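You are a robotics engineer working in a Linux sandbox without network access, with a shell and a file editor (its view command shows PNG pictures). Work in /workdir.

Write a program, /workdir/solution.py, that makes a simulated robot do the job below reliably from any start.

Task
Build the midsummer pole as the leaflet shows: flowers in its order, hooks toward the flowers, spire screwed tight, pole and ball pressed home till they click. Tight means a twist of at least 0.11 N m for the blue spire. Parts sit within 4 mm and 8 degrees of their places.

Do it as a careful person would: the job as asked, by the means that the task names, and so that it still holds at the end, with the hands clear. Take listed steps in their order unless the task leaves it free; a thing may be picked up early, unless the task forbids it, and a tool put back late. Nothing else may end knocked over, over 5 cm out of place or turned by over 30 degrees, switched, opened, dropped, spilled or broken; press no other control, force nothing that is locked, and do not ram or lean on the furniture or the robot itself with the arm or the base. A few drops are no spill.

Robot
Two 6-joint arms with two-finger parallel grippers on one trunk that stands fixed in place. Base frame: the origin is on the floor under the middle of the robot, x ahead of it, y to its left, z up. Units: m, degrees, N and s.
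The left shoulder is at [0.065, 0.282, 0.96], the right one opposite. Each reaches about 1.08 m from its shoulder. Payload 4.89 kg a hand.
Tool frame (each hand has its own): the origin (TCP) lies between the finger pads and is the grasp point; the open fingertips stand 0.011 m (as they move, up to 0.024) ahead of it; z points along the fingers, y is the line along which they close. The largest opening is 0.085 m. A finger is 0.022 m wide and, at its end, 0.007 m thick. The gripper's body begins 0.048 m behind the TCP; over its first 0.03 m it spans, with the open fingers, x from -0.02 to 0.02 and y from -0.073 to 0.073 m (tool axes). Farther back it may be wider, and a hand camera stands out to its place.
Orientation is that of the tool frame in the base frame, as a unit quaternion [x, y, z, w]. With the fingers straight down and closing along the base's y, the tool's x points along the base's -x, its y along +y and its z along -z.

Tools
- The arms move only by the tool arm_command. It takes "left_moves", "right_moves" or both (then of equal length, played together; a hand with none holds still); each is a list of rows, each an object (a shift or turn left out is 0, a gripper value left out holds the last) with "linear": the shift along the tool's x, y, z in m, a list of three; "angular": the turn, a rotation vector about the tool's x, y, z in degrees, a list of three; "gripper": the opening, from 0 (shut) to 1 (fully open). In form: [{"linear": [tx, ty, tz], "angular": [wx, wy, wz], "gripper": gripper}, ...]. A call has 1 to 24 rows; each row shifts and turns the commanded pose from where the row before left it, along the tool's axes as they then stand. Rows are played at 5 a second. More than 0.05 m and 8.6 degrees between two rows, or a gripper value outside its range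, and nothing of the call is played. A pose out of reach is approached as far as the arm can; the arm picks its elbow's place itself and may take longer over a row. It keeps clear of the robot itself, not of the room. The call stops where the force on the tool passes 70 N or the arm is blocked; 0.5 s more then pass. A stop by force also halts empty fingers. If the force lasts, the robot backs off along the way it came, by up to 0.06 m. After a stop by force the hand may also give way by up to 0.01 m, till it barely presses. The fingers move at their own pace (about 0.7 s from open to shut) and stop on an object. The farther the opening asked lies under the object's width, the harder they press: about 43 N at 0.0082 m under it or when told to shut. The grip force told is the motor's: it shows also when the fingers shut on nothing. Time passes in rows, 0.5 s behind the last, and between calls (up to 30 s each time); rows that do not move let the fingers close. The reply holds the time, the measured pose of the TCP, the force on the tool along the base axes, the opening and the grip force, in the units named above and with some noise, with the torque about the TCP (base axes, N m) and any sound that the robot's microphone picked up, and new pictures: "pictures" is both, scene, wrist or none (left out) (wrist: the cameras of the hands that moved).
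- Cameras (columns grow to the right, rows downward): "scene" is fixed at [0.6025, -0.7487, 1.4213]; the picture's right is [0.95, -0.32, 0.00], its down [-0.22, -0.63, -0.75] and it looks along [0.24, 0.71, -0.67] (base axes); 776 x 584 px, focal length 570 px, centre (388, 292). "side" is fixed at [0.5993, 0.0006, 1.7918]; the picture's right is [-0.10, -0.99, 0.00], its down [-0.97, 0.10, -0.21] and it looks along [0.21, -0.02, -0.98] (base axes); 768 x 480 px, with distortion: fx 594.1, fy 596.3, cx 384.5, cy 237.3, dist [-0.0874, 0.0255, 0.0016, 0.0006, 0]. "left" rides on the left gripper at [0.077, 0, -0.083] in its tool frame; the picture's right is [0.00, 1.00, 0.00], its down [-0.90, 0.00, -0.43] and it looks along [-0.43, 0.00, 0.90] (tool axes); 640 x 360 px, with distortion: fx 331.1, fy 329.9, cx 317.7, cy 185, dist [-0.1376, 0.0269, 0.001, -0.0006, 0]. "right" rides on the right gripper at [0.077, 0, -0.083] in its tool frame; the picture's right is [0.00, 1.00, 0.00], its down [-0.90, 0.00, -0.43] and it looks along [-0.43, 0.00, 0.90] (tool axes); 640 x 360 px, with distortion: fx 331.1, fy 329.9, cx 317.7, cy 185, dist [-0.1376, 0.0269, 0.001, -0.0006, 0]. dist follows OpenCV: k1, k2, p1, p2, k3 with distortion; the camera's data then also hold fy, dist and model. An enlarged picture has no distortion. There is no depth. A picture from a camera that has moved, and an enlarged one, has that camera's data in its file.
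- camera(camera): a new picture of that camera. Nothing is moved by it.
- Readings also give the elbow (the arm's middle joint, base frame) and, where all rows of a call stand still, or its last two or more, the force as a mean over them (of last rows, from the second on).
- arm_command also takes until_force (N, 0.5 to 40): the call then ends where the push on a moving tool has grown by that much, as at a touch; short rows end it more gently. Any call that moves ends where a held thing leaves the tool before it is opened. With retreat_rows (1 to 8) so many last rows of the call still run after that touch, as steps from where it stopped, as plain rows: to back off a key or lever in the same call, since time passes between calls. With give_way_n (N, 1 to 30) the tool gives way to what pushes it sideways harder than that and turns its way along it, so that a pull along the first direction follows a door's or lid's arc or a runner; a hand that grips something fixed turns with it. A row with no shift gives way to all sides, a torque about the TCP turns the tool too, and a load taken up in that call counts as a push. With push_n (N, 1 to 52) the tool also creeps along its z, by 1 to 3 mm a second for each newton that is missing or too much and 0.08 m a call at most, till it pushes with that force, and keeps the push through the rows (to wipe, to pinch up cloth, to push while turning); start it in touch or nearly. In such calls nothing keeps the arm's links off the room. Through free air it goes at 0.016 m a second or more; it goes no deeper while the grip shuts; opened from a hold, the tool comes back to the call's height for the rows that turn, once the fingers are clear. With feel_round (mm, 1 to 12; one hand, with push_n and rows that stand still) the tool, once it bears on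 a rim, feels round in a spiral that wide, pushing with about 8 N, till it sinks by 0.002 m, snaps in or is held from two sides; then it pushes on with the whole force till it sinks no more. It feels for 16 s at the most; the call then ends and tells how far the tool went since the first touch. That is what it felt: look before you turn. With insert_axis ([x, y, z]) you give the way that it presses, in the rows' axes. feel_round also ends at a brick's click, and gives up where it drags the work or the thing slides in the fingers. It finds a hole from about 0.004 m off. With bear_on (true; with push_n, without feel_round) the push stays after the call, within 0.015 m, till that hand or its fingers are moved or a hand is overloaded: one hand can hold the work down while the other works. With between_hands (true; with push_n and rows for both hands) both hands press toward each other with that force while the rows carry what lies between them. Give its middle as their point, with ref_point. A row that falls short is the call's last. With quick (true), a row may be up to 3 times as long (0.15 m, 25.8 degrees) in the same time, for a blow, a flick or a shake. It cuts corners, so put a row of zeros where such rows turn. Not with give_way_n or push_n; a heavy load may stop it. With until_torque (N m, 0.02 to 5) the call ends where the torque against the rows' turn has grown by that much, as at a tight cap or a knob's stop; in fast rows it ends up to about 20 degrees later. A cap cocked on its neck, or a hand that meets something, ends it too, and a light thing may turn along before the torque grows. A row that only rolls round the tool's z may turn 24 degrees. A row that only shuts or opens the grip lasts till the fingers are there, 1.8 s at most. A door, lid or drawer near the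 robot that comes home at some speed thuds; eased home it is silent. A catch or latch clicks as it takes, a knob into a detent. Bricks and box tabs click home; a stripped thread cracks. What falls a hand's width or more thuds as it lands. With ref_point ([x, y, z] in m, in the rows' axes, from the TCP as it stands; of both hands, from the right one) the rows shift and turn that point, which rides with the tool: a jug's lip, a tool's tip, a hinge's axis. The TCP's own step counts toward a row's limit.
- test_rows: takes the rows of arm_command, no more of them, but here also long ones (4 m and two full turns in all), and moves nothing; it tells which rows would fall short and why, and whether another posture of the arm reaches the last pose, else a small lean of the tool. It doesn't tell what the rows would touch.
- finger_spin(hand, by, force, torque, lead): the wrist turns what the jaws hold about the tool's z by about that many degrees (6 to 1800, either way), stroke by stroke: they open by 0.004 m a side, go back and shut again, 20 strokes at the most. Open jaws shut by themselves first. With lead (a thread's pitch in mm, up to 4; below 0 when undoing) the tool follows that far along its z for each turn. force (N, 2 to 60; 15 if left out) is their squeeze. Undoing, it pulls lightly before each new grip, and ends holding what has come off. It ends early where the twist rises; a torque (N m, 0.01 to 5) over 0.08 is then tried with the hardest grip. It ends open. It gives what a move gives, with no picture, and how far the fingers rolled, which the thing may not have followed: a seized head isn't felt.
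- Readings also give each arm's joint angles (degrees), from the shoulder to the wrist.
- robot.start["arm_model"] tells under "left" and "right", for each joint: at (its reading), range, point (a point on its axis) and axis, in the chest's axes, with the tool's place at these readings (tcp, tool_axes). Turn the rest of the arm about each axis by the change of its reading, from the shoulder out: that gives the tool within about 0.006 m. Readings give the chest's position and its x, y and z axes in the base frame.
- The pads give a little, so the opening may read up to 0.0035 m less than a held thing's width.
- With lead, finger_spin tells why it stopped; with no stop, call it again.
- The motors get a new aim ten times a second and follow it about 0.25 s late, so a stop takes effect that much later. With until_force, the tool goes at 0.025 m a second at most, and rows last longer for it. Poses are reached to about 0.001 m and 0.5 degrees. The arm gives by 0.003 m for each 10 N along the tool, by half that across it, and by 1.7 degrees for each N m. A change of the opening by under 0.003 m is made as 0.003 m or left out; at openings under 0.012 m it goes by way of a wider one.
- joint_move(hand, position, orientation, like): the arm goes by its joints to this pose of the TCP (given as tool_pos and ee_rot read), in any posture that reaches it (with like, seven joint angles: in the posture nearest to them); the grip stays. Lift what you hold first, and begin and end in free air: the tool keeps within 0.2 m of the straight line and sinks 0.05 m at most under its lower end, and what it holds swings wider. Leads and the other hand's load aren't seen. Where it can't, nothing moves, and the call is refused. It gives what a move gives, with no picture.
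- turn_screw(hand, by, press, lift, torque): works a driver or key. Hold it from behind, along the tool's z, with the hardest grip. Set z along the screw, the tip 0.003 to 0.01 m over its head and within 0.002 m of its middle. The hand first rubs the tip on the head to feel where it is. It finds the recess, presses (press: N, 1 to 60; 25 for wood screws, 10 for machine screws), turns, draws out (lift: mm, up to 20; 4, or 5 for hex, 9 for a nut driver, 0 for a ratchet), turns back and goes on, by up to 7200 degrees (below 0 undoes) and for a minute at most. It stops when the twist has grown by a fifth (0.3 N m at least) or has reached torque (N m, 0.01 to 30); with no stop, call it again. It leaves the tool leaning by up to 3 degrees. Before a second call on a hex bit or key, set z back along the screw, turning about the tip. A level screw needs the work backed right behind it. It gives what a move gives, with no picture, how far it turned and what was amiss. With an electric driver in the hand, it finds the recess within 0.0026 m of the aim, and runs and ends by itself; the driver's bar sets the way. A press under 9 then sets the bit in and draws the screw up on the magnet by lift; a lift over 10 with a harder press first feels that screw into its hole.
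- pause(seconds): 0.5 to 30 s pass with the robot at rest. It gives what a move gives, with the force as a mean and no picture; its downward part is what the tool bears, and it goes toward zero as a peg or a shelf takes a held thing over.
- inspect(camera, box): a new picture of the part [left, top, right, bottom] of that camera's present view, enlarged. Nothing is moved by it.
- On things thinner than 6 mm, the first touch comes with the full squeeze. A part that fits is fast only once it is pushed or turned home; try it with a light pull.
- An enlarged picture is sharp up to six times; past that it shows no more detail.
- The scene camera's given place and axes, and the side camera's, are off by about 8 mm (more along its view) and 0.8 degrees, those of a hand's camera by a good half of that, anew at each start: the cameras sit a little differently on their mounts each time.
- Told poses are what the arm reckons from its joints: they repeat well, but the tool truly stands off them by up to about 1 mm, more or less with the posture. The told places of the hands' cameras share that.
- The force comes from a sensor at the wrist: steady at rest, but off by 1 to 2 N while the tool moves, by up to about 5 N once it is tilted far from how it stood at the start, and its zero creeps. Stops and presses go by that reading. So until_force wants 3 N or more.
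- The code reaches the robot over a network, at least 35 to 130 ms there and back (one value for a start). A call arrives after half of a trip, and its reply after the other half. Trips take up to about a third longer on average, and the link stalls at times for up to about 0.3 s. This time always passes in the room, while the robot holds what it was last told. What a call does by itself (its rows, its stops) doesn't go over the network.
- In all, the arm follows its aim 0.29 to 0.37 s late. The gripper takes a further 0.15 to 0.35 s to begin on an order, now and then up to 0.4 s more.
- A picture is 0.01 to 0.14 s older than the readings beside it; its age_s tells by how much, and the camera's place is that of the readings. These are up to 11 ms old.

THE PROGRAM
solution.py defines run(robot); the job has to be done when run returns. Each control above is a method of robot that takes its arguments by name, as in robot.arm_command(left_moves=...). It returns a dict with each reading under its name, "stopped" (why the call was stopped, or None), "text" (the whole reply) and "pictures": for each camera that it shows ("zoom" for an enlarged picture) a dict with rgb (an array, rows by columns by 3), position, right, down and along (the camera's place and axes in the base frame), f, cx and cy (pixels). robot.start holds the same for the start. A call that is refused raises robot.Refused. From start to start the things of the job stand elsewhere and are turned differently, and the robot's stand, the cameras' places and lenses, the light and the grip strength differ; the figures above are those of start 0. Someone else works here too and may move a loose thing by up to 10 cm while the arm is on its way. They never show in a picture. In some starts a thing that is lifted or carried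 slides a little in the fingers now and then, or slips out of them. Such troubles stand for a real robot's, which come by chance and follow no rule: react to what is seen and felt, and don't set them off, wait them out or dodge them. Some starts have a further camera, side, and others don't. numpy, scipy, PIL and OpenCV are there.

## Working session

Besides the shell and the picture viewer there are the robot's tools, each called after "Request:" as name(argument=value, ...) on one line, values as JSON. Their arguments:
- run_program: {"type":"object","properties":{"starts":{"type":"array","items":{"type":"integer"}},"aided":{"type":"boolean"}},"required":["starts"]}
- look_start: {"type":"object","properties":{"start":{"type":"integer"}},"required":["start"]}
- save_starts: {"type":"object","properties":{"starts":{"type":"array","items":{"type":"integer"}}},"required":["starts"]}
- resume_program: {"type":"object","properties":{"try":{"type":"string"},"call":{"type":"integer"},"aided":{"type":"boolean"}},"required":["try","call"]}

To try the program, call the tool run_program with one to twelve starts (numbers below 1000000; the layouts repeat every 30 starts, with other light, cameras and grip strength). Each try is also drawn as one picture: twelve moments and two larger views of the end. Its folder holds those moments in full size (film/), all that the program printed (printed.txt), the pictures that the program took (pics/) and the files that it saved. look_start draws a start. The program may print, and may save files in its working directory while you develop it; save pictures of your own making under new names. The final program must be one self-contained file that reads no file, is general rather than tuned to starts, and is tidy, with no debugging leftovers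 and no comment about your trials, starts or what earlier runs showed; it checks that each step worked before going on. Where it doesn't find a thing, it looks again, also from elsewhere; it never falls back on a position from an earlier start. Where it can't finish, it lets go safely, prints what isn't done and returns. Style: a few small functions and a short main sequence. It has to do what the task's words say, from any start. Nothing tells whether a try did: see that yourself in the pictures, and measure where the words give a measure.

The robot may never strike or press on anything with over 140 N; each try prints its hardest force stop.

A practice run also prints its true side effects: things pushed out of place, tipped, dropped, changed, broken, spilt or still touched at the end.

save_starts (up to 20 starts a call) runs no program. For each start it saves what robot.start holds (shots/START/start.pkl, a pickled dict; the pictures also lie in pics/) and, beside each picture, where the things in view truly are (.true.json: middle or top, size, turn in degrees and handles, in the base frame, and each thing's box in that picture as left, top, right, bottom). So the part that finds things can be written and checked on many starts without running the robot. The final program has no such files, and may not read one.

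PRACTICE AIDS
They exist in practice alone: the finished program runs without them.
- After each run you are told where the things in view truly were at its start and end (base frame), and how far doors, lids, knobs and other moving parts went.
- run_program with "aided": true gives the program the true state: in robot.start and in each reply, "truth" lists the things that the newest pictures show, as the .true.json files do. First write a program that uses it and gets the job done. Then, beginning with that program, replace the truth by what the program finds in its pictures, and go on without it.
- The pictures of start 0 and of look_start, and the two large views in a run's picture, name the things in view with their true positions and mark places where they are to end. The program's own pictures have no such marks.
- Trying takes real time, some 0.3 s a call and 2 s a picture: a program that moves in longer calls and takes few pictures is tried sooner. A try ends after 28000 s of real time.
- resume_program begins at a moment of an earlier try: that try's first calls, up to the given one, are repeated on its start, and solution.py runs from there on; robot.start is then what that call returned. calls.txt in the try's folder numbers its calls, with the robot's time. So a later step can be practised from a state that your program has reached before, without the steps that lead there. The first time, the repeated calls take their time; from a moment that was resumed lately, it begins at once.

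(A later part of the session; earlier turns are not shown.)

```bash
cd /workdir/dev; ls; wc -l src/*; cat src/a_geometry.py src/b_kit.py
```

```text
build.sh
cal0.py
cal19.pkl
fake.py
kin.py
lib0.py
lib1.py
m1.png
m2.png
meas.py
mo.py
mont.py
o.sh
reach.py
reach2.py
show.sh
src
src_v1
t.py
t1.py
t2.py
t2b.py
t3.py
t4.py
t5.py
t6.py
t7.py
t8.py
tv.py
z_dev.py
   91 src/a_geometry.py
  144 src/b_kit.py
  238 src/c_vision.py
  100 src/d_arm.py
  332 src/e_job.py
  905 total
"""Builds the midsummer pole kit with two arms.

One arm carries each part while the other watches from the side. Parts are located by fitting
their outlines to the pictures of the hand cameras.

Poses are 4 x 4 matrices in the base frame. A part's own frame has its origin in the middle of
its underside, z up and x away from the robot.
"""
from dataclasses import dataclass
from functools import cached_property
from itertools import product

import cv2
import numpy as np
from numpy.linalg import inv, norm
from scipy.ndimage import uniform_filter1d
from scipy.optimize import least_squares
from scipy.spatial import Delaunay
from scipy.spatial.transform import Rotation

MM = 0.001
TABLE = 0.74


class Mishap(Exception):
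    """A step did not work out."""


# ---------------------------------------------------------------- geometry

def shift(x=0.0, y=0.0, z=0.0):
    pose = np.eye(4)
    pose[:3, 3] = x, y, z
    return pose


def turn(axes, *degrees):
    pose = np.eye(4)
    pose[:3, :3] = Rotation.from_euler(axes, np.squeeze(degrees), degrees=True).as_matrix()
    return pose


def nudge(six):
    """The pose given by a shift and a rotation vector."""
    pose = shift(*six[:3])
    pose[:3, :3] = Rotation.from_rotvec(six[3:]).as_matrix()
    return pose


def as_six(pose):
    return np.r_[pose[:3, 3], Rotation.from_matrix(pose[:3, :3]).as_rotvec()]


def apply(pose, points):
    return np.asarray(points) @ pose[:3, :3].T + pose[:3, 3]


def close(first, second, millimetres, degrees):
    six = as_six(inv(first) @ second)
    return norm(six[:3]) <= millimetres * MM and norm(six[3:]) <= np.radians(degrees)


def aim(azimuth, tilt):
    """Tool orientation: fingers tilted from straight down toward the azimuth, camera underneath."""
    return turn('ZY', azimuth, 180 - tilt)


def heading(direction):
    return np.degrees(np.arctan2(direction[1], direction[0]))


def route(start, end, bulge=(0, 0, 0)):
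    """Poses, one row apart, on a smooth way from start to end that swings out by the bulge."""
    way, bulge, down = (end - start)[:3, 3], np.array(bulge), aim(0, 0)
    first, last = (Rotation.from_matrix((pose @ down)[:3, :3]).as_euler('ZXY', degrees=True) for pose in (start, end))
    speed = max(norm(6 * u * (1 - u) * way + 3 * (1 - 2 * u) * bulge) for u in np.linspace(0, 1, 9))
    rows = int(max(speed / .045, 1.5 * norm(last - first) / 7.5, 1)) + 1
    poses = []
    for u in np.linspace(0, 1, rows + 1)[1:]:
        share = u * u * (3 - 2 * u)
        poses.append(shift(*start[:3, 3] + share * way + 3 * u * (1 - u) * bulge)
                     @ turn('ZXY', first + share * (last - first)) @ down)
    return poses


def line(start, way, step):
    """Poses from start along the way (m), about step (mm) apart."""
    rows = int(np.ceil(norm(way) / (step * MM)))
    return [shift(*np.multiply(way, k / rows)) @ start for k in range(1, rows + 1)]


# ---------------------------------------------------------------- the kit (sizes in mm)

def block(xs, ys, zs):
    return np.array(list(product(xs, ys, zs))) * MM


def square(*levels):
    """The corners of squares (half width, height) about the z axis."""
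    return np.vstack([block((-half, half), (-half, half), (z,)) for half, z in levels])


def lathe(*rings, at=(0, 0), sides=24):
    """Points on rings (radius, height) about an upright axis."""
    angles = np.arange(sides) * 2 * np.pi / sides
    return np.array([(at[0] + r * np.cos(a), at[1] + r * np.sin(a), z) for r, z in rings for a in angles]) * MM


def globe(radius, height, lowest=0, step=15):
    angles = np.radians(range(lowest, 181, step))
    return lathe(*zip(radius * np.sin(angles), height - radius * np.cos(angles)), sides=360 // step)


def grips(height, tilts, azimuths=(0,), back=14):
    """Tool poses on an upright part, each with a rank: the tilts are in order of preference."""
    return [(rank, shift(z=height * MM) @ aim(azimuth, tilt) @ shift(z=-back * MM))
            for (rank, tilt), azimuth in product(enumerate(tilts), azimuths)]


MARKS = ('hole', 'heart')   # flat pieces that lie inside a part's outline


@dataclass(eq=False)
class Kind:
    """What the program knows about one kind of part."""
    shape: list             # convex pieces, each a colour and its corners; the first is the body
    waist: float            # height at which the body is widest
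    width: float = 0        # across the grip
    grips: list = ()
    symmetry: int = 360     # turn about z that leaves it the same; 0 if it is round
    depth: float = 18       # how far it goes in or on
    stands: float = 0       # height of its underside over the table, as supplied
    waits: tuple = (0, 0)   # where it is held to be measured: in front of its seat, and over its entry
    clicks: bool = False

    def middle(self, pose):
        return apply(pose, (0, 0, self.waist * MM))

    @cached_property
    def turns(self):
        return [turn('z', angle) for angle in range(0, 360, self.symmetry or 15)]

    def filling(self, *colours):
        """Points that fill the part's pieces of these colours."""
        clouds = []
        for cloud in (cloud for colour, cloud in self.shape if colour in colours):
            low, high = cloud.min(0) / MM, cloud.max(0) / MM
            spacing = 9 if min(high[:2] - low[:2]) > 50 else 4
            grid = block(*[np.linspace(a, b, int((b - a) / spacing) + 2) for a, b in zip(low, high)])
            clouds += [cloud[::len(cloud) // 60 + 1], grid[Delaunay(cloud).find_simplex(grid, tol=1e-6) >= 0]]
        return np.vstack(clouds)

    @cached_property
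    def solid(self):
        return self.filling(*{colour for colour, _ in self.shape} - set(MARKS))


def flower(colour):
    petals = [(colour, lathe((4.6, 47), (4.6, 57), at=(8.4 * np.sin(a), 8.4 * np.cos(a)), sides=12))
              for a in np.radians(range(0, 360, 60))]
    heart = [('heart', lathe((4.3, 58)))] * (colour == 'white')    # white petals hardly stand out from the table
    return Kind(petals + heart + [('wood', lathe((3, 0), (4, 1.5), (4, 47)))], 52, 26, grips(52, (30, 38, 46), (0, 15, 30, 45)),
                symmetry=60, stands=6)


def bar(half, hook, depth):
    hooks = [('wood', block(xs, (y - 2.5, y + 2.5), zs))
             for y in (hook, -hook) for xs, zs in (((-37, -11), (3, 8)), ((-41, -37), (3, 13)))]
    holds = [(rank + aside / 15, shift(y=side * aside * MM) @ pose)
             for side, aside, (rank, tilt) in product((-1, 1), (15, 30), enumerate((45, 55, 35)))
             for _, pose in grips(1.5 + 11 * np.sin(np.radians(tilt)), (-tilt,), (90 * side,), 22.6)]
    return Kind([('green', block((-11, 11), (-half, half), (0, 14)))] + hooks, 7, 22, holds,
                depth=depth, waits=(35, 0))


def wreath(radius):
    beads = [globe(4, 0, step=30) + np.array([0, np.sin(a), np.cos(a)]) * (radius - 4) * MM + (0, 0, radius * MM)
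             for a in np.radians(range(0, 361, 20))]
    return Kind([('green', np.vstack(pair)) for pair in zip(beads, beads[1:])], radius, 2 * radius,
                grips(radius, (40, 46, 52), back=15), symmetry=180, depth=radius - 7, stands=6, waits=(34, -10))


FLOWER_ORDER = ('white', 'blue', 'yellow', 'pink', 'red', 'purple', 'orange')
FLOWER_HOLES = [(-66, 37 * k) for k in range(3, -4, -1)]
BIRCH_HOLES = [(20, 105), (20, -105)]
FOOT = Kind([('green', block((-88, 48), (-135, 135), (6, 24))), ('hole', square((7.4, 24)))]
            + [('hole', lathe((4.4, 24), at=hole)) for hole in FLOWER_HOLES + BIRCH_HOLES], 24)
BIRCH = Kind([('green', lathe((4.5, 48), (12.3, 54), (16.4, 61), (16.8, 67), (15.5, 77), (12.6, 86), (7.3, 95), (2, 100.5))),
              ('pale', lathe((3, 0), (4, 1.5), (4, 48)))], 68, 33, grips(66, (35, 43, 51), back=12), symmetry=0, stands=6)
POLE = Kind([('green', lathe((11.9, 18), (11.9, 162))), ('wood', square((6, 0), (7, 2), (7, 18))),
             ('wood', square((5, 162), (5, 231), (3.4, 233.5))), ('steel', lathe((2.6, 234), (2.6, 246), (1.5, 247.7)))],
            90, 24, grips(82, (46, 52), range(0, 90, 15)), symmetry=90, stands=6, clicks=True)
SLEEVE = Kind([('green', lathe((12, 0), (12, 46)))], 25, 23, grips(35, (35, 43, 51)), symmetry=0, depth=72)
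SPIRE = Kind([('blue', lathe((13, 0), (13.6, 1), (13.6, 16), (7.1, 36))), ('wood', lathe((3.5, 36), (3.5, 46), (2.3, 48)))],
             10, 27, grips(17, (33,)), symmetry=0, depth=12)
BALL = Kind([('yellow', globe(13, 15, 45)), ('yellow', lathe((8.7, 0), (8.7, 5)))],
            15, 26, grips(15, (35, 42), back=15.4), symmetry=0, depth=12, clicks=True)
LONG_BAR, SHORT_BAR, LARGE_WREATH, SMALL_WREATH = bar(104, 92, 86), bar(54, 42, 26), wreath(25), wreath(20.5)


@dataclass(eq=False)
class Part:
    name: str
    kind: Kind
    parent: 'Part' = None
    offset: tuple = ()          # of its seat from the parent's origin
    found: np.ndarray = None    # where it was last seen
    placed: bool = False
    slack: tuple = (0,) * 6     # how it sits off its seat, within its play

    @property
    def seat(self):
        return self.parent.pose @ shift(*np.multiply(self.offset, MM))

    @property
    def pose(self):
        return self.seat @ nudge(self.slack) if self.placed else self.found


def leaflet():
    """The foot, and the parts in the order in which the leaflet mounts them."""
    foot = Part('foot', FOOT)
    pole = Part('pole', POLE, foot, (0, 0, 6))
    long_bar, short_bar = Part('long bar', LONG_BAR, pole, (0, 0, 162)), Part('short bar', SHORT_BAR, pole, (0, 0, 222))
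    spire = Part('spire', SPIRE, pole, (0, 0, 236))
    return foot, [
        *(Part(f'{colour} flower', flower(colour), foot, (*hole, 6)) for colour, hole in zip(FLOWER_ORDER, FLOWER_HOLES)),
        *(Part(f'{side} birch', BIRCH, foot, (*hole, 6)) for side, hole in zip(('left', 'right'), BIRCH_HOLES)),
        pole, long_bar, Part('sleeve', SLEEVE, pole, (0, 0, 176)), short_bar, spire, Part('ball', BALL, spire, (0, 0, 36)),
        Part('large left wreath', LARGE_WREATH, long_bar, (-25, 92, -34)),
        Part('large right wreath', LARGE_WREATH, long_bar, (-25, -92, -34)),
        Part('small left wreath', SMALL_WREATH, short_bar, (-25, 42, -25)),
        Part('small right wreath', SMALL_WREATH, short_bar, (-25, -42, -25))]
```

```bash
cd /workdir/dev; cat src/c_vision.py src/d_arm.py
```

```text
# ---------------------------------------------------------------- seeing

# hue from, hue to, saturation from, saturation to, least brightness (the table's being 1)
COLOURS = {
    'green': (62, 150, .27, 1, .04), 'wood': (20, 64, .15, .56, .15), 'blue': (205, 240, .38, 1, .04),
    'purple': (252, 300, .3, 1, .04), 'pink': (312, 352, .2, 1, .2), 'red': (-8, 12, .6, 1, .12),
    'orange': (15, 32, .58, 1, .12), 'yellow': (34, 60, .52, 1, .08), 'white': (0, 360, 0, .2, .4),
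    'pale': (0, 360, 0, .28, .25), 'heart': (34, 60, .3, 1, .2), 'steel': (0, 360, 0, .3, 0),
}


def camera_pose(picture):
    pose = shift(*picture['position'])
    pose[:3, :3] = Rotation.from_matrix(np.transpose([picture[axis] for axis in ('right', 'down', 'along')])).as_matrix()
    return pose


def sample(image, pixels, outside=0):
    pixels = np.float32(pixels)
    return cv2.remap(image, pixels[..., 0], pixels[..., 1], cv2.INTER_LINEAR, borderValue=outside)


class View:
    """One enlarged picture, sorted into colours."""

    def __init__(self, picture, mount, grey, distance):
        self.told, self.f = camera_pose(picture), picture['f']
        self.pose = self.told @ mount
        self.centre = np.array([picture['cx'], picture['cy']])
        self.pixel = distance / self.f
        rgb = cv2.GaussianBlur(picture['rgb'].astype(np.float32), (0, 0), 0.8)
        plain = (rgb.min(2) > .75 * rgb.max(2)) & (rgb.max(2) > 70)
        self.grey = np.median(rgb[plain], 0) if grey is None else grey
        self.rgb = rgb / self.grey
        self.hue, self.saturation, self.brightness = cv2.split(cv2.cvtColor(self.rgb, cv2.COLOR_RGB2HSV))
        self.masks = {'gripper': np.float32((self.brightness < .45) & (self.saturation < .25))}

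    def flattened(self, image, operation, size):
        """The image without its dark or bright spots that are smaller than size (mm)."""
        width = int(min(size * MM / self.pixel, 200)) | 1
        return cv2.morphologyEx(image, operation, np.ones((width, width)))

    def mask(self, colour):
        if colour not in self.masks:
            if colour == 'hole':
                inside = ((self.brightness < .8 * self.flattened(self.brightness, cv2.MORPH_CLOSE, 24))
                          & (self.mask('green') + self.mask('gripper') > 0))
            elif colour == 'bright':
                whiteness = self.rgb.min(2)
                inside = (whiteness > 1.1 * self.flattened(whiteness, cv2.MORPH_OPEN, 36)) & (self.mask('white') > 0)
            else:
                first, last, dull, vivid, dark = COLOURS[colour]
                inside = (((self.hue - first) % 360 <= last - first) & (self.brightness >= dark)
                          & (self.saturation >= dull) & (self.saturation <= vivid))
            self.masks[colour] = np.float32(inside)
        return self.masks[colour]

    def project(self, points, pose=np.eye(4)):
        seen = apply(inv(self.pose) @ pose, points)
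        return seen[..., :2] / np.maximum(seen[..., 2:], .02) * self.f + self.centre


def outline(shape, pose, view):
    """The shape's outline in a view, by colour: points in the shape's frame, and outward normals."""
    cover = np.zeros(view.hue.shape, np.uint8)
    rims = {}
    for colour, cloud in shape:
        pixels = view.project(cloud, pose)
        ring = cv2.convexHull(np.float32(pixels), returnPoints=False)[:, 0]
        ring = np.r_[ring, ring[0]]
        sides = np.diff(pixels[ring], axis=0)
        way = np.r_[0, np.cumsum(norm(sides, axis=1))]
        marks = np.linspace(0, way[-1], int(np.clip(way[-1] * view.pixel / (1.5 * MM), 16, 200)), False)
        along = sides[np.searchsorted(way, marks, 'right') - 1]
        points = np.stack([np.interp(marks, way, cloud[ring, k]) for k in range(3)], 1)
        normals = along[:, ::-1] * (1, -1) / norm(along, axis=1)[:, None]
        rims.setdefault(colour, []).append(np.c_[points, normals])
        if colour not in MARKS:
            cv2.fillConvexPoly(cover, np.int32(pixels[ring] * 16), 1, shift=4)
    for colour, rim in rims.items():
        points, normals = np.hsplit(np.vstack(rim), [3])
        beyond = np.rint(view.project(points, pose) + 2 * normals).astype(int)
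        keep = ((beyond >= 4) & (beyond < np.array(cover.shape[::-1]) - 4)).all(1)
        if colour not in MARKS:
            keep[keep] = cover[beyond[keep, 1], beyond[keep, 0]] == 0
        if keep.any():
            yield colour, points[keep], normals[keep]


def edges(shape, pose, view, span):
    """Looks across the outline, up to span (m) either way, for an edge with the right colour inside.

    Gives the outline's points, their normals, the pixels of their edges, and the number of
    points that the gripper does not hide.
    """
    found, looked = [np.zeros((0, 7))], 0
    step = max(span / view.pixel / 8, .6)
    places = np.arange(-9, 10)
    for colour, points, normals in outline(shape, pose, view):
        pixels = view.project(points, pose)
        lines = pixels[:, None] + np.arange(-11.5, 12)[:, None] * step * normals[:, None]
        rgb = sample(view.rgb, lines)
        inside, hidden, tone = (uniform_filter1d(values, 3, axis=1)[:, 1:-1] for values in (
            sample(view.mask(colour), lines), sample(view.mask('gripper'), lines, 1), np.log(rgb + .1)))
        change = tone[:, 3:] - tone[:, :-3]
        contrast = norm(change - .7 * change.mean(2, keepdims=True), axis=2)    # shading counts for less than tint
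        strength = inside[:, :-3] * (1 - .5 * inside[:, 3:]) * contrast / (contrast + .1)
        best = np.argmax(strength - .015 * np.abs(places), 1)
        rows = np.arange(len(best))
        near = best[:, None] + np.arange(5)
        steepness = np.sum(np.diff(rgb, axis=1) ** 2, 2)[rows[:, None], near] ** 2 + 1e-12
        offset = np.average(near - 11, 1, steepness) * step
        sharp = strength[rows, best] > .22
        if colour != 'hole':
            sharp &= hidden[rows, best + 3] < .6
            looked -= np.sum((hidden[:, 12] > .5) & ~sharp)
        looked += len(rows)
        found.append(np.c_[points, normals, pixels + offset[:, None] * normals][sharp])
    return *np.hsplit(np.vstack(found), [3, 5]), looked


def misses(pose, view, points, normals, pixels):
    """How far (m) the outline stands off the edges, and how that changes with the pose."""
    local = inv(view.pose) @ pose
    seen = apply(local, points)
    flat = seen[:, :2] / seen[:, 2:]
    miss = np.sum((flat - (pixels - view.centre) / view.f) * normals, 1) * seen[:, 2]
    slope = np.c_[normals, -np.sum(normals * flat, 1)] @ local[:3, :3]
    return miss, np.c_[slope, np.cross(points, slope)]


@dataclass
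class Match:
    """A fitted pose, with the number of outline points that match and that were looked for in each view."""
    pose: np.ndarray
    matched: np.ndarray
    looked: np.ndarray

    @property
    def share(self):
        return self.matched.sum() / (self.looked.sum() + 10)


def fit(shape, guess, views, frame, freedom, spans=(8, 8, 5, 3, 2, 1.2, 1.2)):
    """Moves the shape onto its edges in the views.

    freedom tells how far it may stray from the guess along and about the frame's axes (mm, degrees).
    """
    stiffness = 1 / np.maximum(np.r_[np.multiply(freedom[:3], MM), np.radians(freedom[3:])], 1e-6) ** 2
    shape = [(colour, apply(inv(frame) @ guess, cloud)) for colour, cloud in shape]
    pose = frame
    for span in np.multiply(spans, MM):
        found = [edges(shape, pose, view, span) for view in views]
        for _ in range(2):
            each = [misses(pose, view, *seen[:3]) for view, seen in zip(views, found)]
            miss, slope = map(np.concatenate, zip(*each))
            weight = 1 / (1 + (3 * miss / span) ** 2) ** 2 / MM ** 2
            pull = slope.T @ (weight * miss) + stiffness * as_six(inv(frame) @ pose)
            pose = pose @ nudge(-np.linalg.solve(slope.T * weight @ slope + np.diag(stiffness), pull))
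    matched = [np.sum(np.abs(miss) < max(.7 * MM, 1.2 * view.pixel)) for (miss, _), view in zip(each, views)]
    return Match(pose @ inv(frame) @ guess, np.array(matched), np.array([seen[3] for seen in found]))


def best_of(matches):
    return max(matches, key=lambda match: match.share)


def fit_resting(kind, guess, views):
    """Fits a part that rests on something: it can only be shifted and turned on the level."""
    frame = shift(*kind.middle(guess))
    angles = range(0, kind.symmetry, 20) if 0 < kind.symmetry <= 90 else (0,)
    return best_of(fit(kind.shape, guess @ turn('z', angle), views, frame, (15, 15, 0, 0, 0, 30 * bool(kind.symmetry)),
                       (14, 9, 6, 3, 2, 1.2, 1.2)) for angle in angles)


CELL = 3
GRID = block(range(540, 1180, CELL), range(-640, 640, CELL), (0,)).reshape(214, -1, 3)


def occupancy(colour, z, views):
    """For each cell of the grid at the level z, the share of the views that show the colour there."""
    pixels = [view.project(GRID + (0, 0, z)) for view in views]
    votes = sum(sample(view.mask(colour), spots) for view, spots in zip(views, pixels))
    voters = sum(1 - sample(view.mask('gripper'), spots, 1) for view, spots in zip(views, pixels))
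    return votes / (voters + 2)


def guesses(kind, rest, views):
    """Poses at which the part's section fills a patch of its colour, with other colours around."""
    colour, z = kind.shape[0][0], kind.middle(rest)[2]
    filled = occupancy('bright' if colour == 'white' else colour, z, views)
    body = apply(rest, kind.filling(colour))
    section = body[np.abs(body[:, 2] - z) < 4 * MM]
    half = int(norm(section[:, :2], axis=1).max() / MM / CELL) + 5
    yaws, scores = range(0, min(kind.symmetry, 180) if half > 9 else 1, 6) or (0,), []
    for yaw in yaws:
        inner = np.zeros((2 * half + 1,) * 2, np.float32)
        inner[tuple(np.rint(apply(turn('z', yaw), section)[:, :2].T / MM / CELL + half).astype(int))] = 1
        inner = cv2.morphologyEx(inner, cv2.MORPH_CLOSE, np.ones((3, 3)))
        outer = cv2.dilate(inner, np.ones((7, 7))) - inner
        scores.append(cv2.filter2D(filled, -1, inner / inner.sum() - outer / outer.sum()))
    score, yaw = np.max(scores, 0), np.take(yaws, np.argmax(scores, 0))
    peaks = (score == cv2.dilate(score, np.ones((13, 13)))) & (score > max(.4 * score.max(), .05))
    for k in np.argsort(-score[peaks])[:12]:
        for extra in (0, 180)[:1 + (kind.symmetry == 360)]:
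            yield shift(*GRID[peaks][k]) @ turn('z', yaw[peaks][k] + extra) @ rest


def search(kind, views):
    """Places where the views may show such a part."""
    return [fit_resting(kind, guess, views) for guess in guesses(kind, shift(z=TABLE + kind.stands * MM), views)]


def calibrate(foot, views_by_arm):
    """Finds how the cameras truly sit on their hands from views of the foot; gives the mounts and the foot's pose."""
    spread = np.r_[np.tile([4 * MM] * 3 + [np.radians(.5)] * 3, 2), 1, 1, 1]
    views = sum(views_by_arm, [])

    def unpack(values):
        mounts = [nudge(six) for six in values[:12].reshape(2, 6)]
        for mount, own in zip(mounts, views_by_arm):
            for view in own:
                view.pose = view.told @ mount
        return mounts, foot @ nudge(np.r_[values[12:14], 0, 0, 0, values[14]])

    def errors(values):
        pose = unpack(values)[1]
        return np.concatenate([misses(pose, view, *seen[:3])[0] / MM for view, seen in zip(views, found)]
                              + [2 * values / spread])

    values = np.zeros(15)
    for span in (14, 14, 8, 4, 2, 1.5):
        pose = unpack(values)[1]
        found = [edges(FOOT.shape, pose, view, span * MM) for view in views]
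        values = least_squares(errors, values, x_scale=MM, loss='cauchy', f_scale=span / 4).x
    return unpack(values)


# ---------------------------------------------------------------- arms

REACH = 0.812   # longest way from shoulder to wrist that is used
SLACK = 14      # how much wider than a part the fingers open (mm)


def gripper_boxes(opening):
    """The gripper as boxes in the tool frame (lowest and highest corner), for an opening in mm."""
    half, tip = opening / 2, 24 - 13 * (max(opening - SLACK, 0) / 85) ** 1.7
    finger = [((-11, half, tip - 8), (11, half + 7, tip)), ((-11, half, tip - 37), (11, half + 12.5, tip - 8)),
              ((-14, half, -48), (14, half + 24, tip - 37))]
    other = [((a[0], -b[1], a[2]), (b[0], -a[1], b[2])) for a, b in finger]
    body = [((-20, -73, -85), (20, 73, -48)), ((-56, -62, -300), (45, 62, -85)), ((45, -22, -124), (104, 22, -90))]
    return np.array(finger + other + body) * MM


def gap(points, pose, boxes):
    """The least distance from boxes that ride on the pose to the points and to the table."""
    local = apply(inv(pose), points)
    local = local[((local > boxes.min((0, 1)) - .03) & (local < boxes.max((0, 1)) + .03)).all(1), None]
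    lowest = pose[2, 3] + (boxes * pose[2, :3]).min(1).sum(1).min()
    return min(np.maximum(boxes[:, 0] - local, local - boxes[:, 1]).max(2).min(initial=.03), lowest - TABLE + 6 * MM)


class Arm:
    """One arm with its hand and its camera."""

    def __init__(self, robot, side):
        self.robot, self.side, self.outward = robot, side, 1 if side == 'left' else -1
        self.read(robot.start)
        self.goal, self.heard = self.pose, ''
        self.home = shift(.58, .36 * self.outward, 1.06) @ aim(-20 * self.outward, 20)
        self.lens = robot.start['pictures'][side]
        self.camera = inv(self.pose) @ camera_pose(self.lens)
        self.mount, self.grey = np.eye(4), None
        self.part = self.hold = None    # what it holds, and the tool's pose in that part's frame

    def read(self, reply):
        self.pose = shift(*reply[f'{self.side}_tool_pos'])
        self.pose[:3, :3] = Rotation.from_quat(reply[f'{self.side}_ee_rot']).as_matrix()
        self.opening, self.twist = reply[f'{self.side}_opening'] / MM, reply[f'{self.side}_ft_torque'][2]

    def follow(self, poses, opening=None, **options):
        """Plays the poses as rows from the last commanded pose; tells whether nothing stopped it."""
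        for first in range(0, len(poses), 24):
            rows = []
            for pose in poses[first:first + 24]:
                step, self.goal = as_six(inv(self.goal) @ pose), pose
                rows.append({'linear': step[:3].tolist(), 'angular': np.degrees(step[3:]).tolist()})
            if opening is not None:
                rows[0]['gripper'] = opening / 85
            reply = self.robot.arm_command(**{f'{self.side}_moves': rows}, **options)
            self.read(reply)
            self.heard += reply['text'].partition('heard')[2]
            if reply['stopped'] or 'push_n' in options:
                self.goal = self.pose
                return False
        return True

    def move(self, target, bulge=(0, 0, 0), **options):
        self.goal = self.pose
        return self.follow(route(self.pose, target, bulge) + [target], **options)

    def set_fingers(self, opening):
        self.follow([self.goal], opening)

    def eye_on(self, point, distance, azimuth, tilt):
        """The tool pose from which the camera looks at the point."""
        return shift(*point) @ aim(azimuth, tilt) @ shift(*-apply(self.camera, (0, 0, distance)))

    def view(self, point, height):
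        """An enlarged picture of the point that is at least so high (m) there, if the lens allows."""
        seen = apply(inv(self.pose @ self.camera), point)
        size = np.array(self.lens['rgb'].shape[1::-1])
        half = size / 2 * min(height / seen[2] * self.lens['f'] / size[1], 1)
        centre = np.clip(seen[:2] / seen[2] * self.lens['f'] + (self.lens['cx'], self.lens['cy']), half, size - half)
        reply = self.robot.inspect(camera=self.side, box=[round(edge) for edge in (*centre - half, *centre + half)])
        view = View(reply['pictures']['zoom'], self.mount, self.grey, seen[2])
        self.grey = view.grey
        return view

    def posture(self, pose):
        """For a tool pose: the way from shoulder to wrist, the last joint's angle, and points along the arm."""
        along = pose[:3, 2]
        hand = pose[:3, 3] - .242 * along
        shoulder = np.array([.06, .42 * self.outward, .96])
        way = hand - shoulder
        pan = np.arctan2(way[1], way[0]) + self.outward * np.arcsin(min(.133 / norm(way[:2]), 1))
        across = np.array([-np.sin(pan), np.cos(pan), 0])
        link = np.cross(along, across) / norm(np.cross(along, across))
        wrist = hand - .1 * link + .133 * self.outward * across
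        points = [*np.linspace(pose[:3, 3], hand, 4), hand - .1 * link, *np.linspace(wrist, shoulder, 6)[:3]]
        return norm(wrist - shoulder), heading((-link @ pose[:3, 0], link @ pose[:3, 1])), np.array(points)

    def strain(self, pose):
        """How awkward a tool pose is; over 100 if the arm cannot take it."""
        stretch, roll, _ = self.posture(pose)
        return abs(roll) / 60 + 100 * max(stretch - .77, 0) + 100 * (stretch > REACH or abs(roll) > 160)
```

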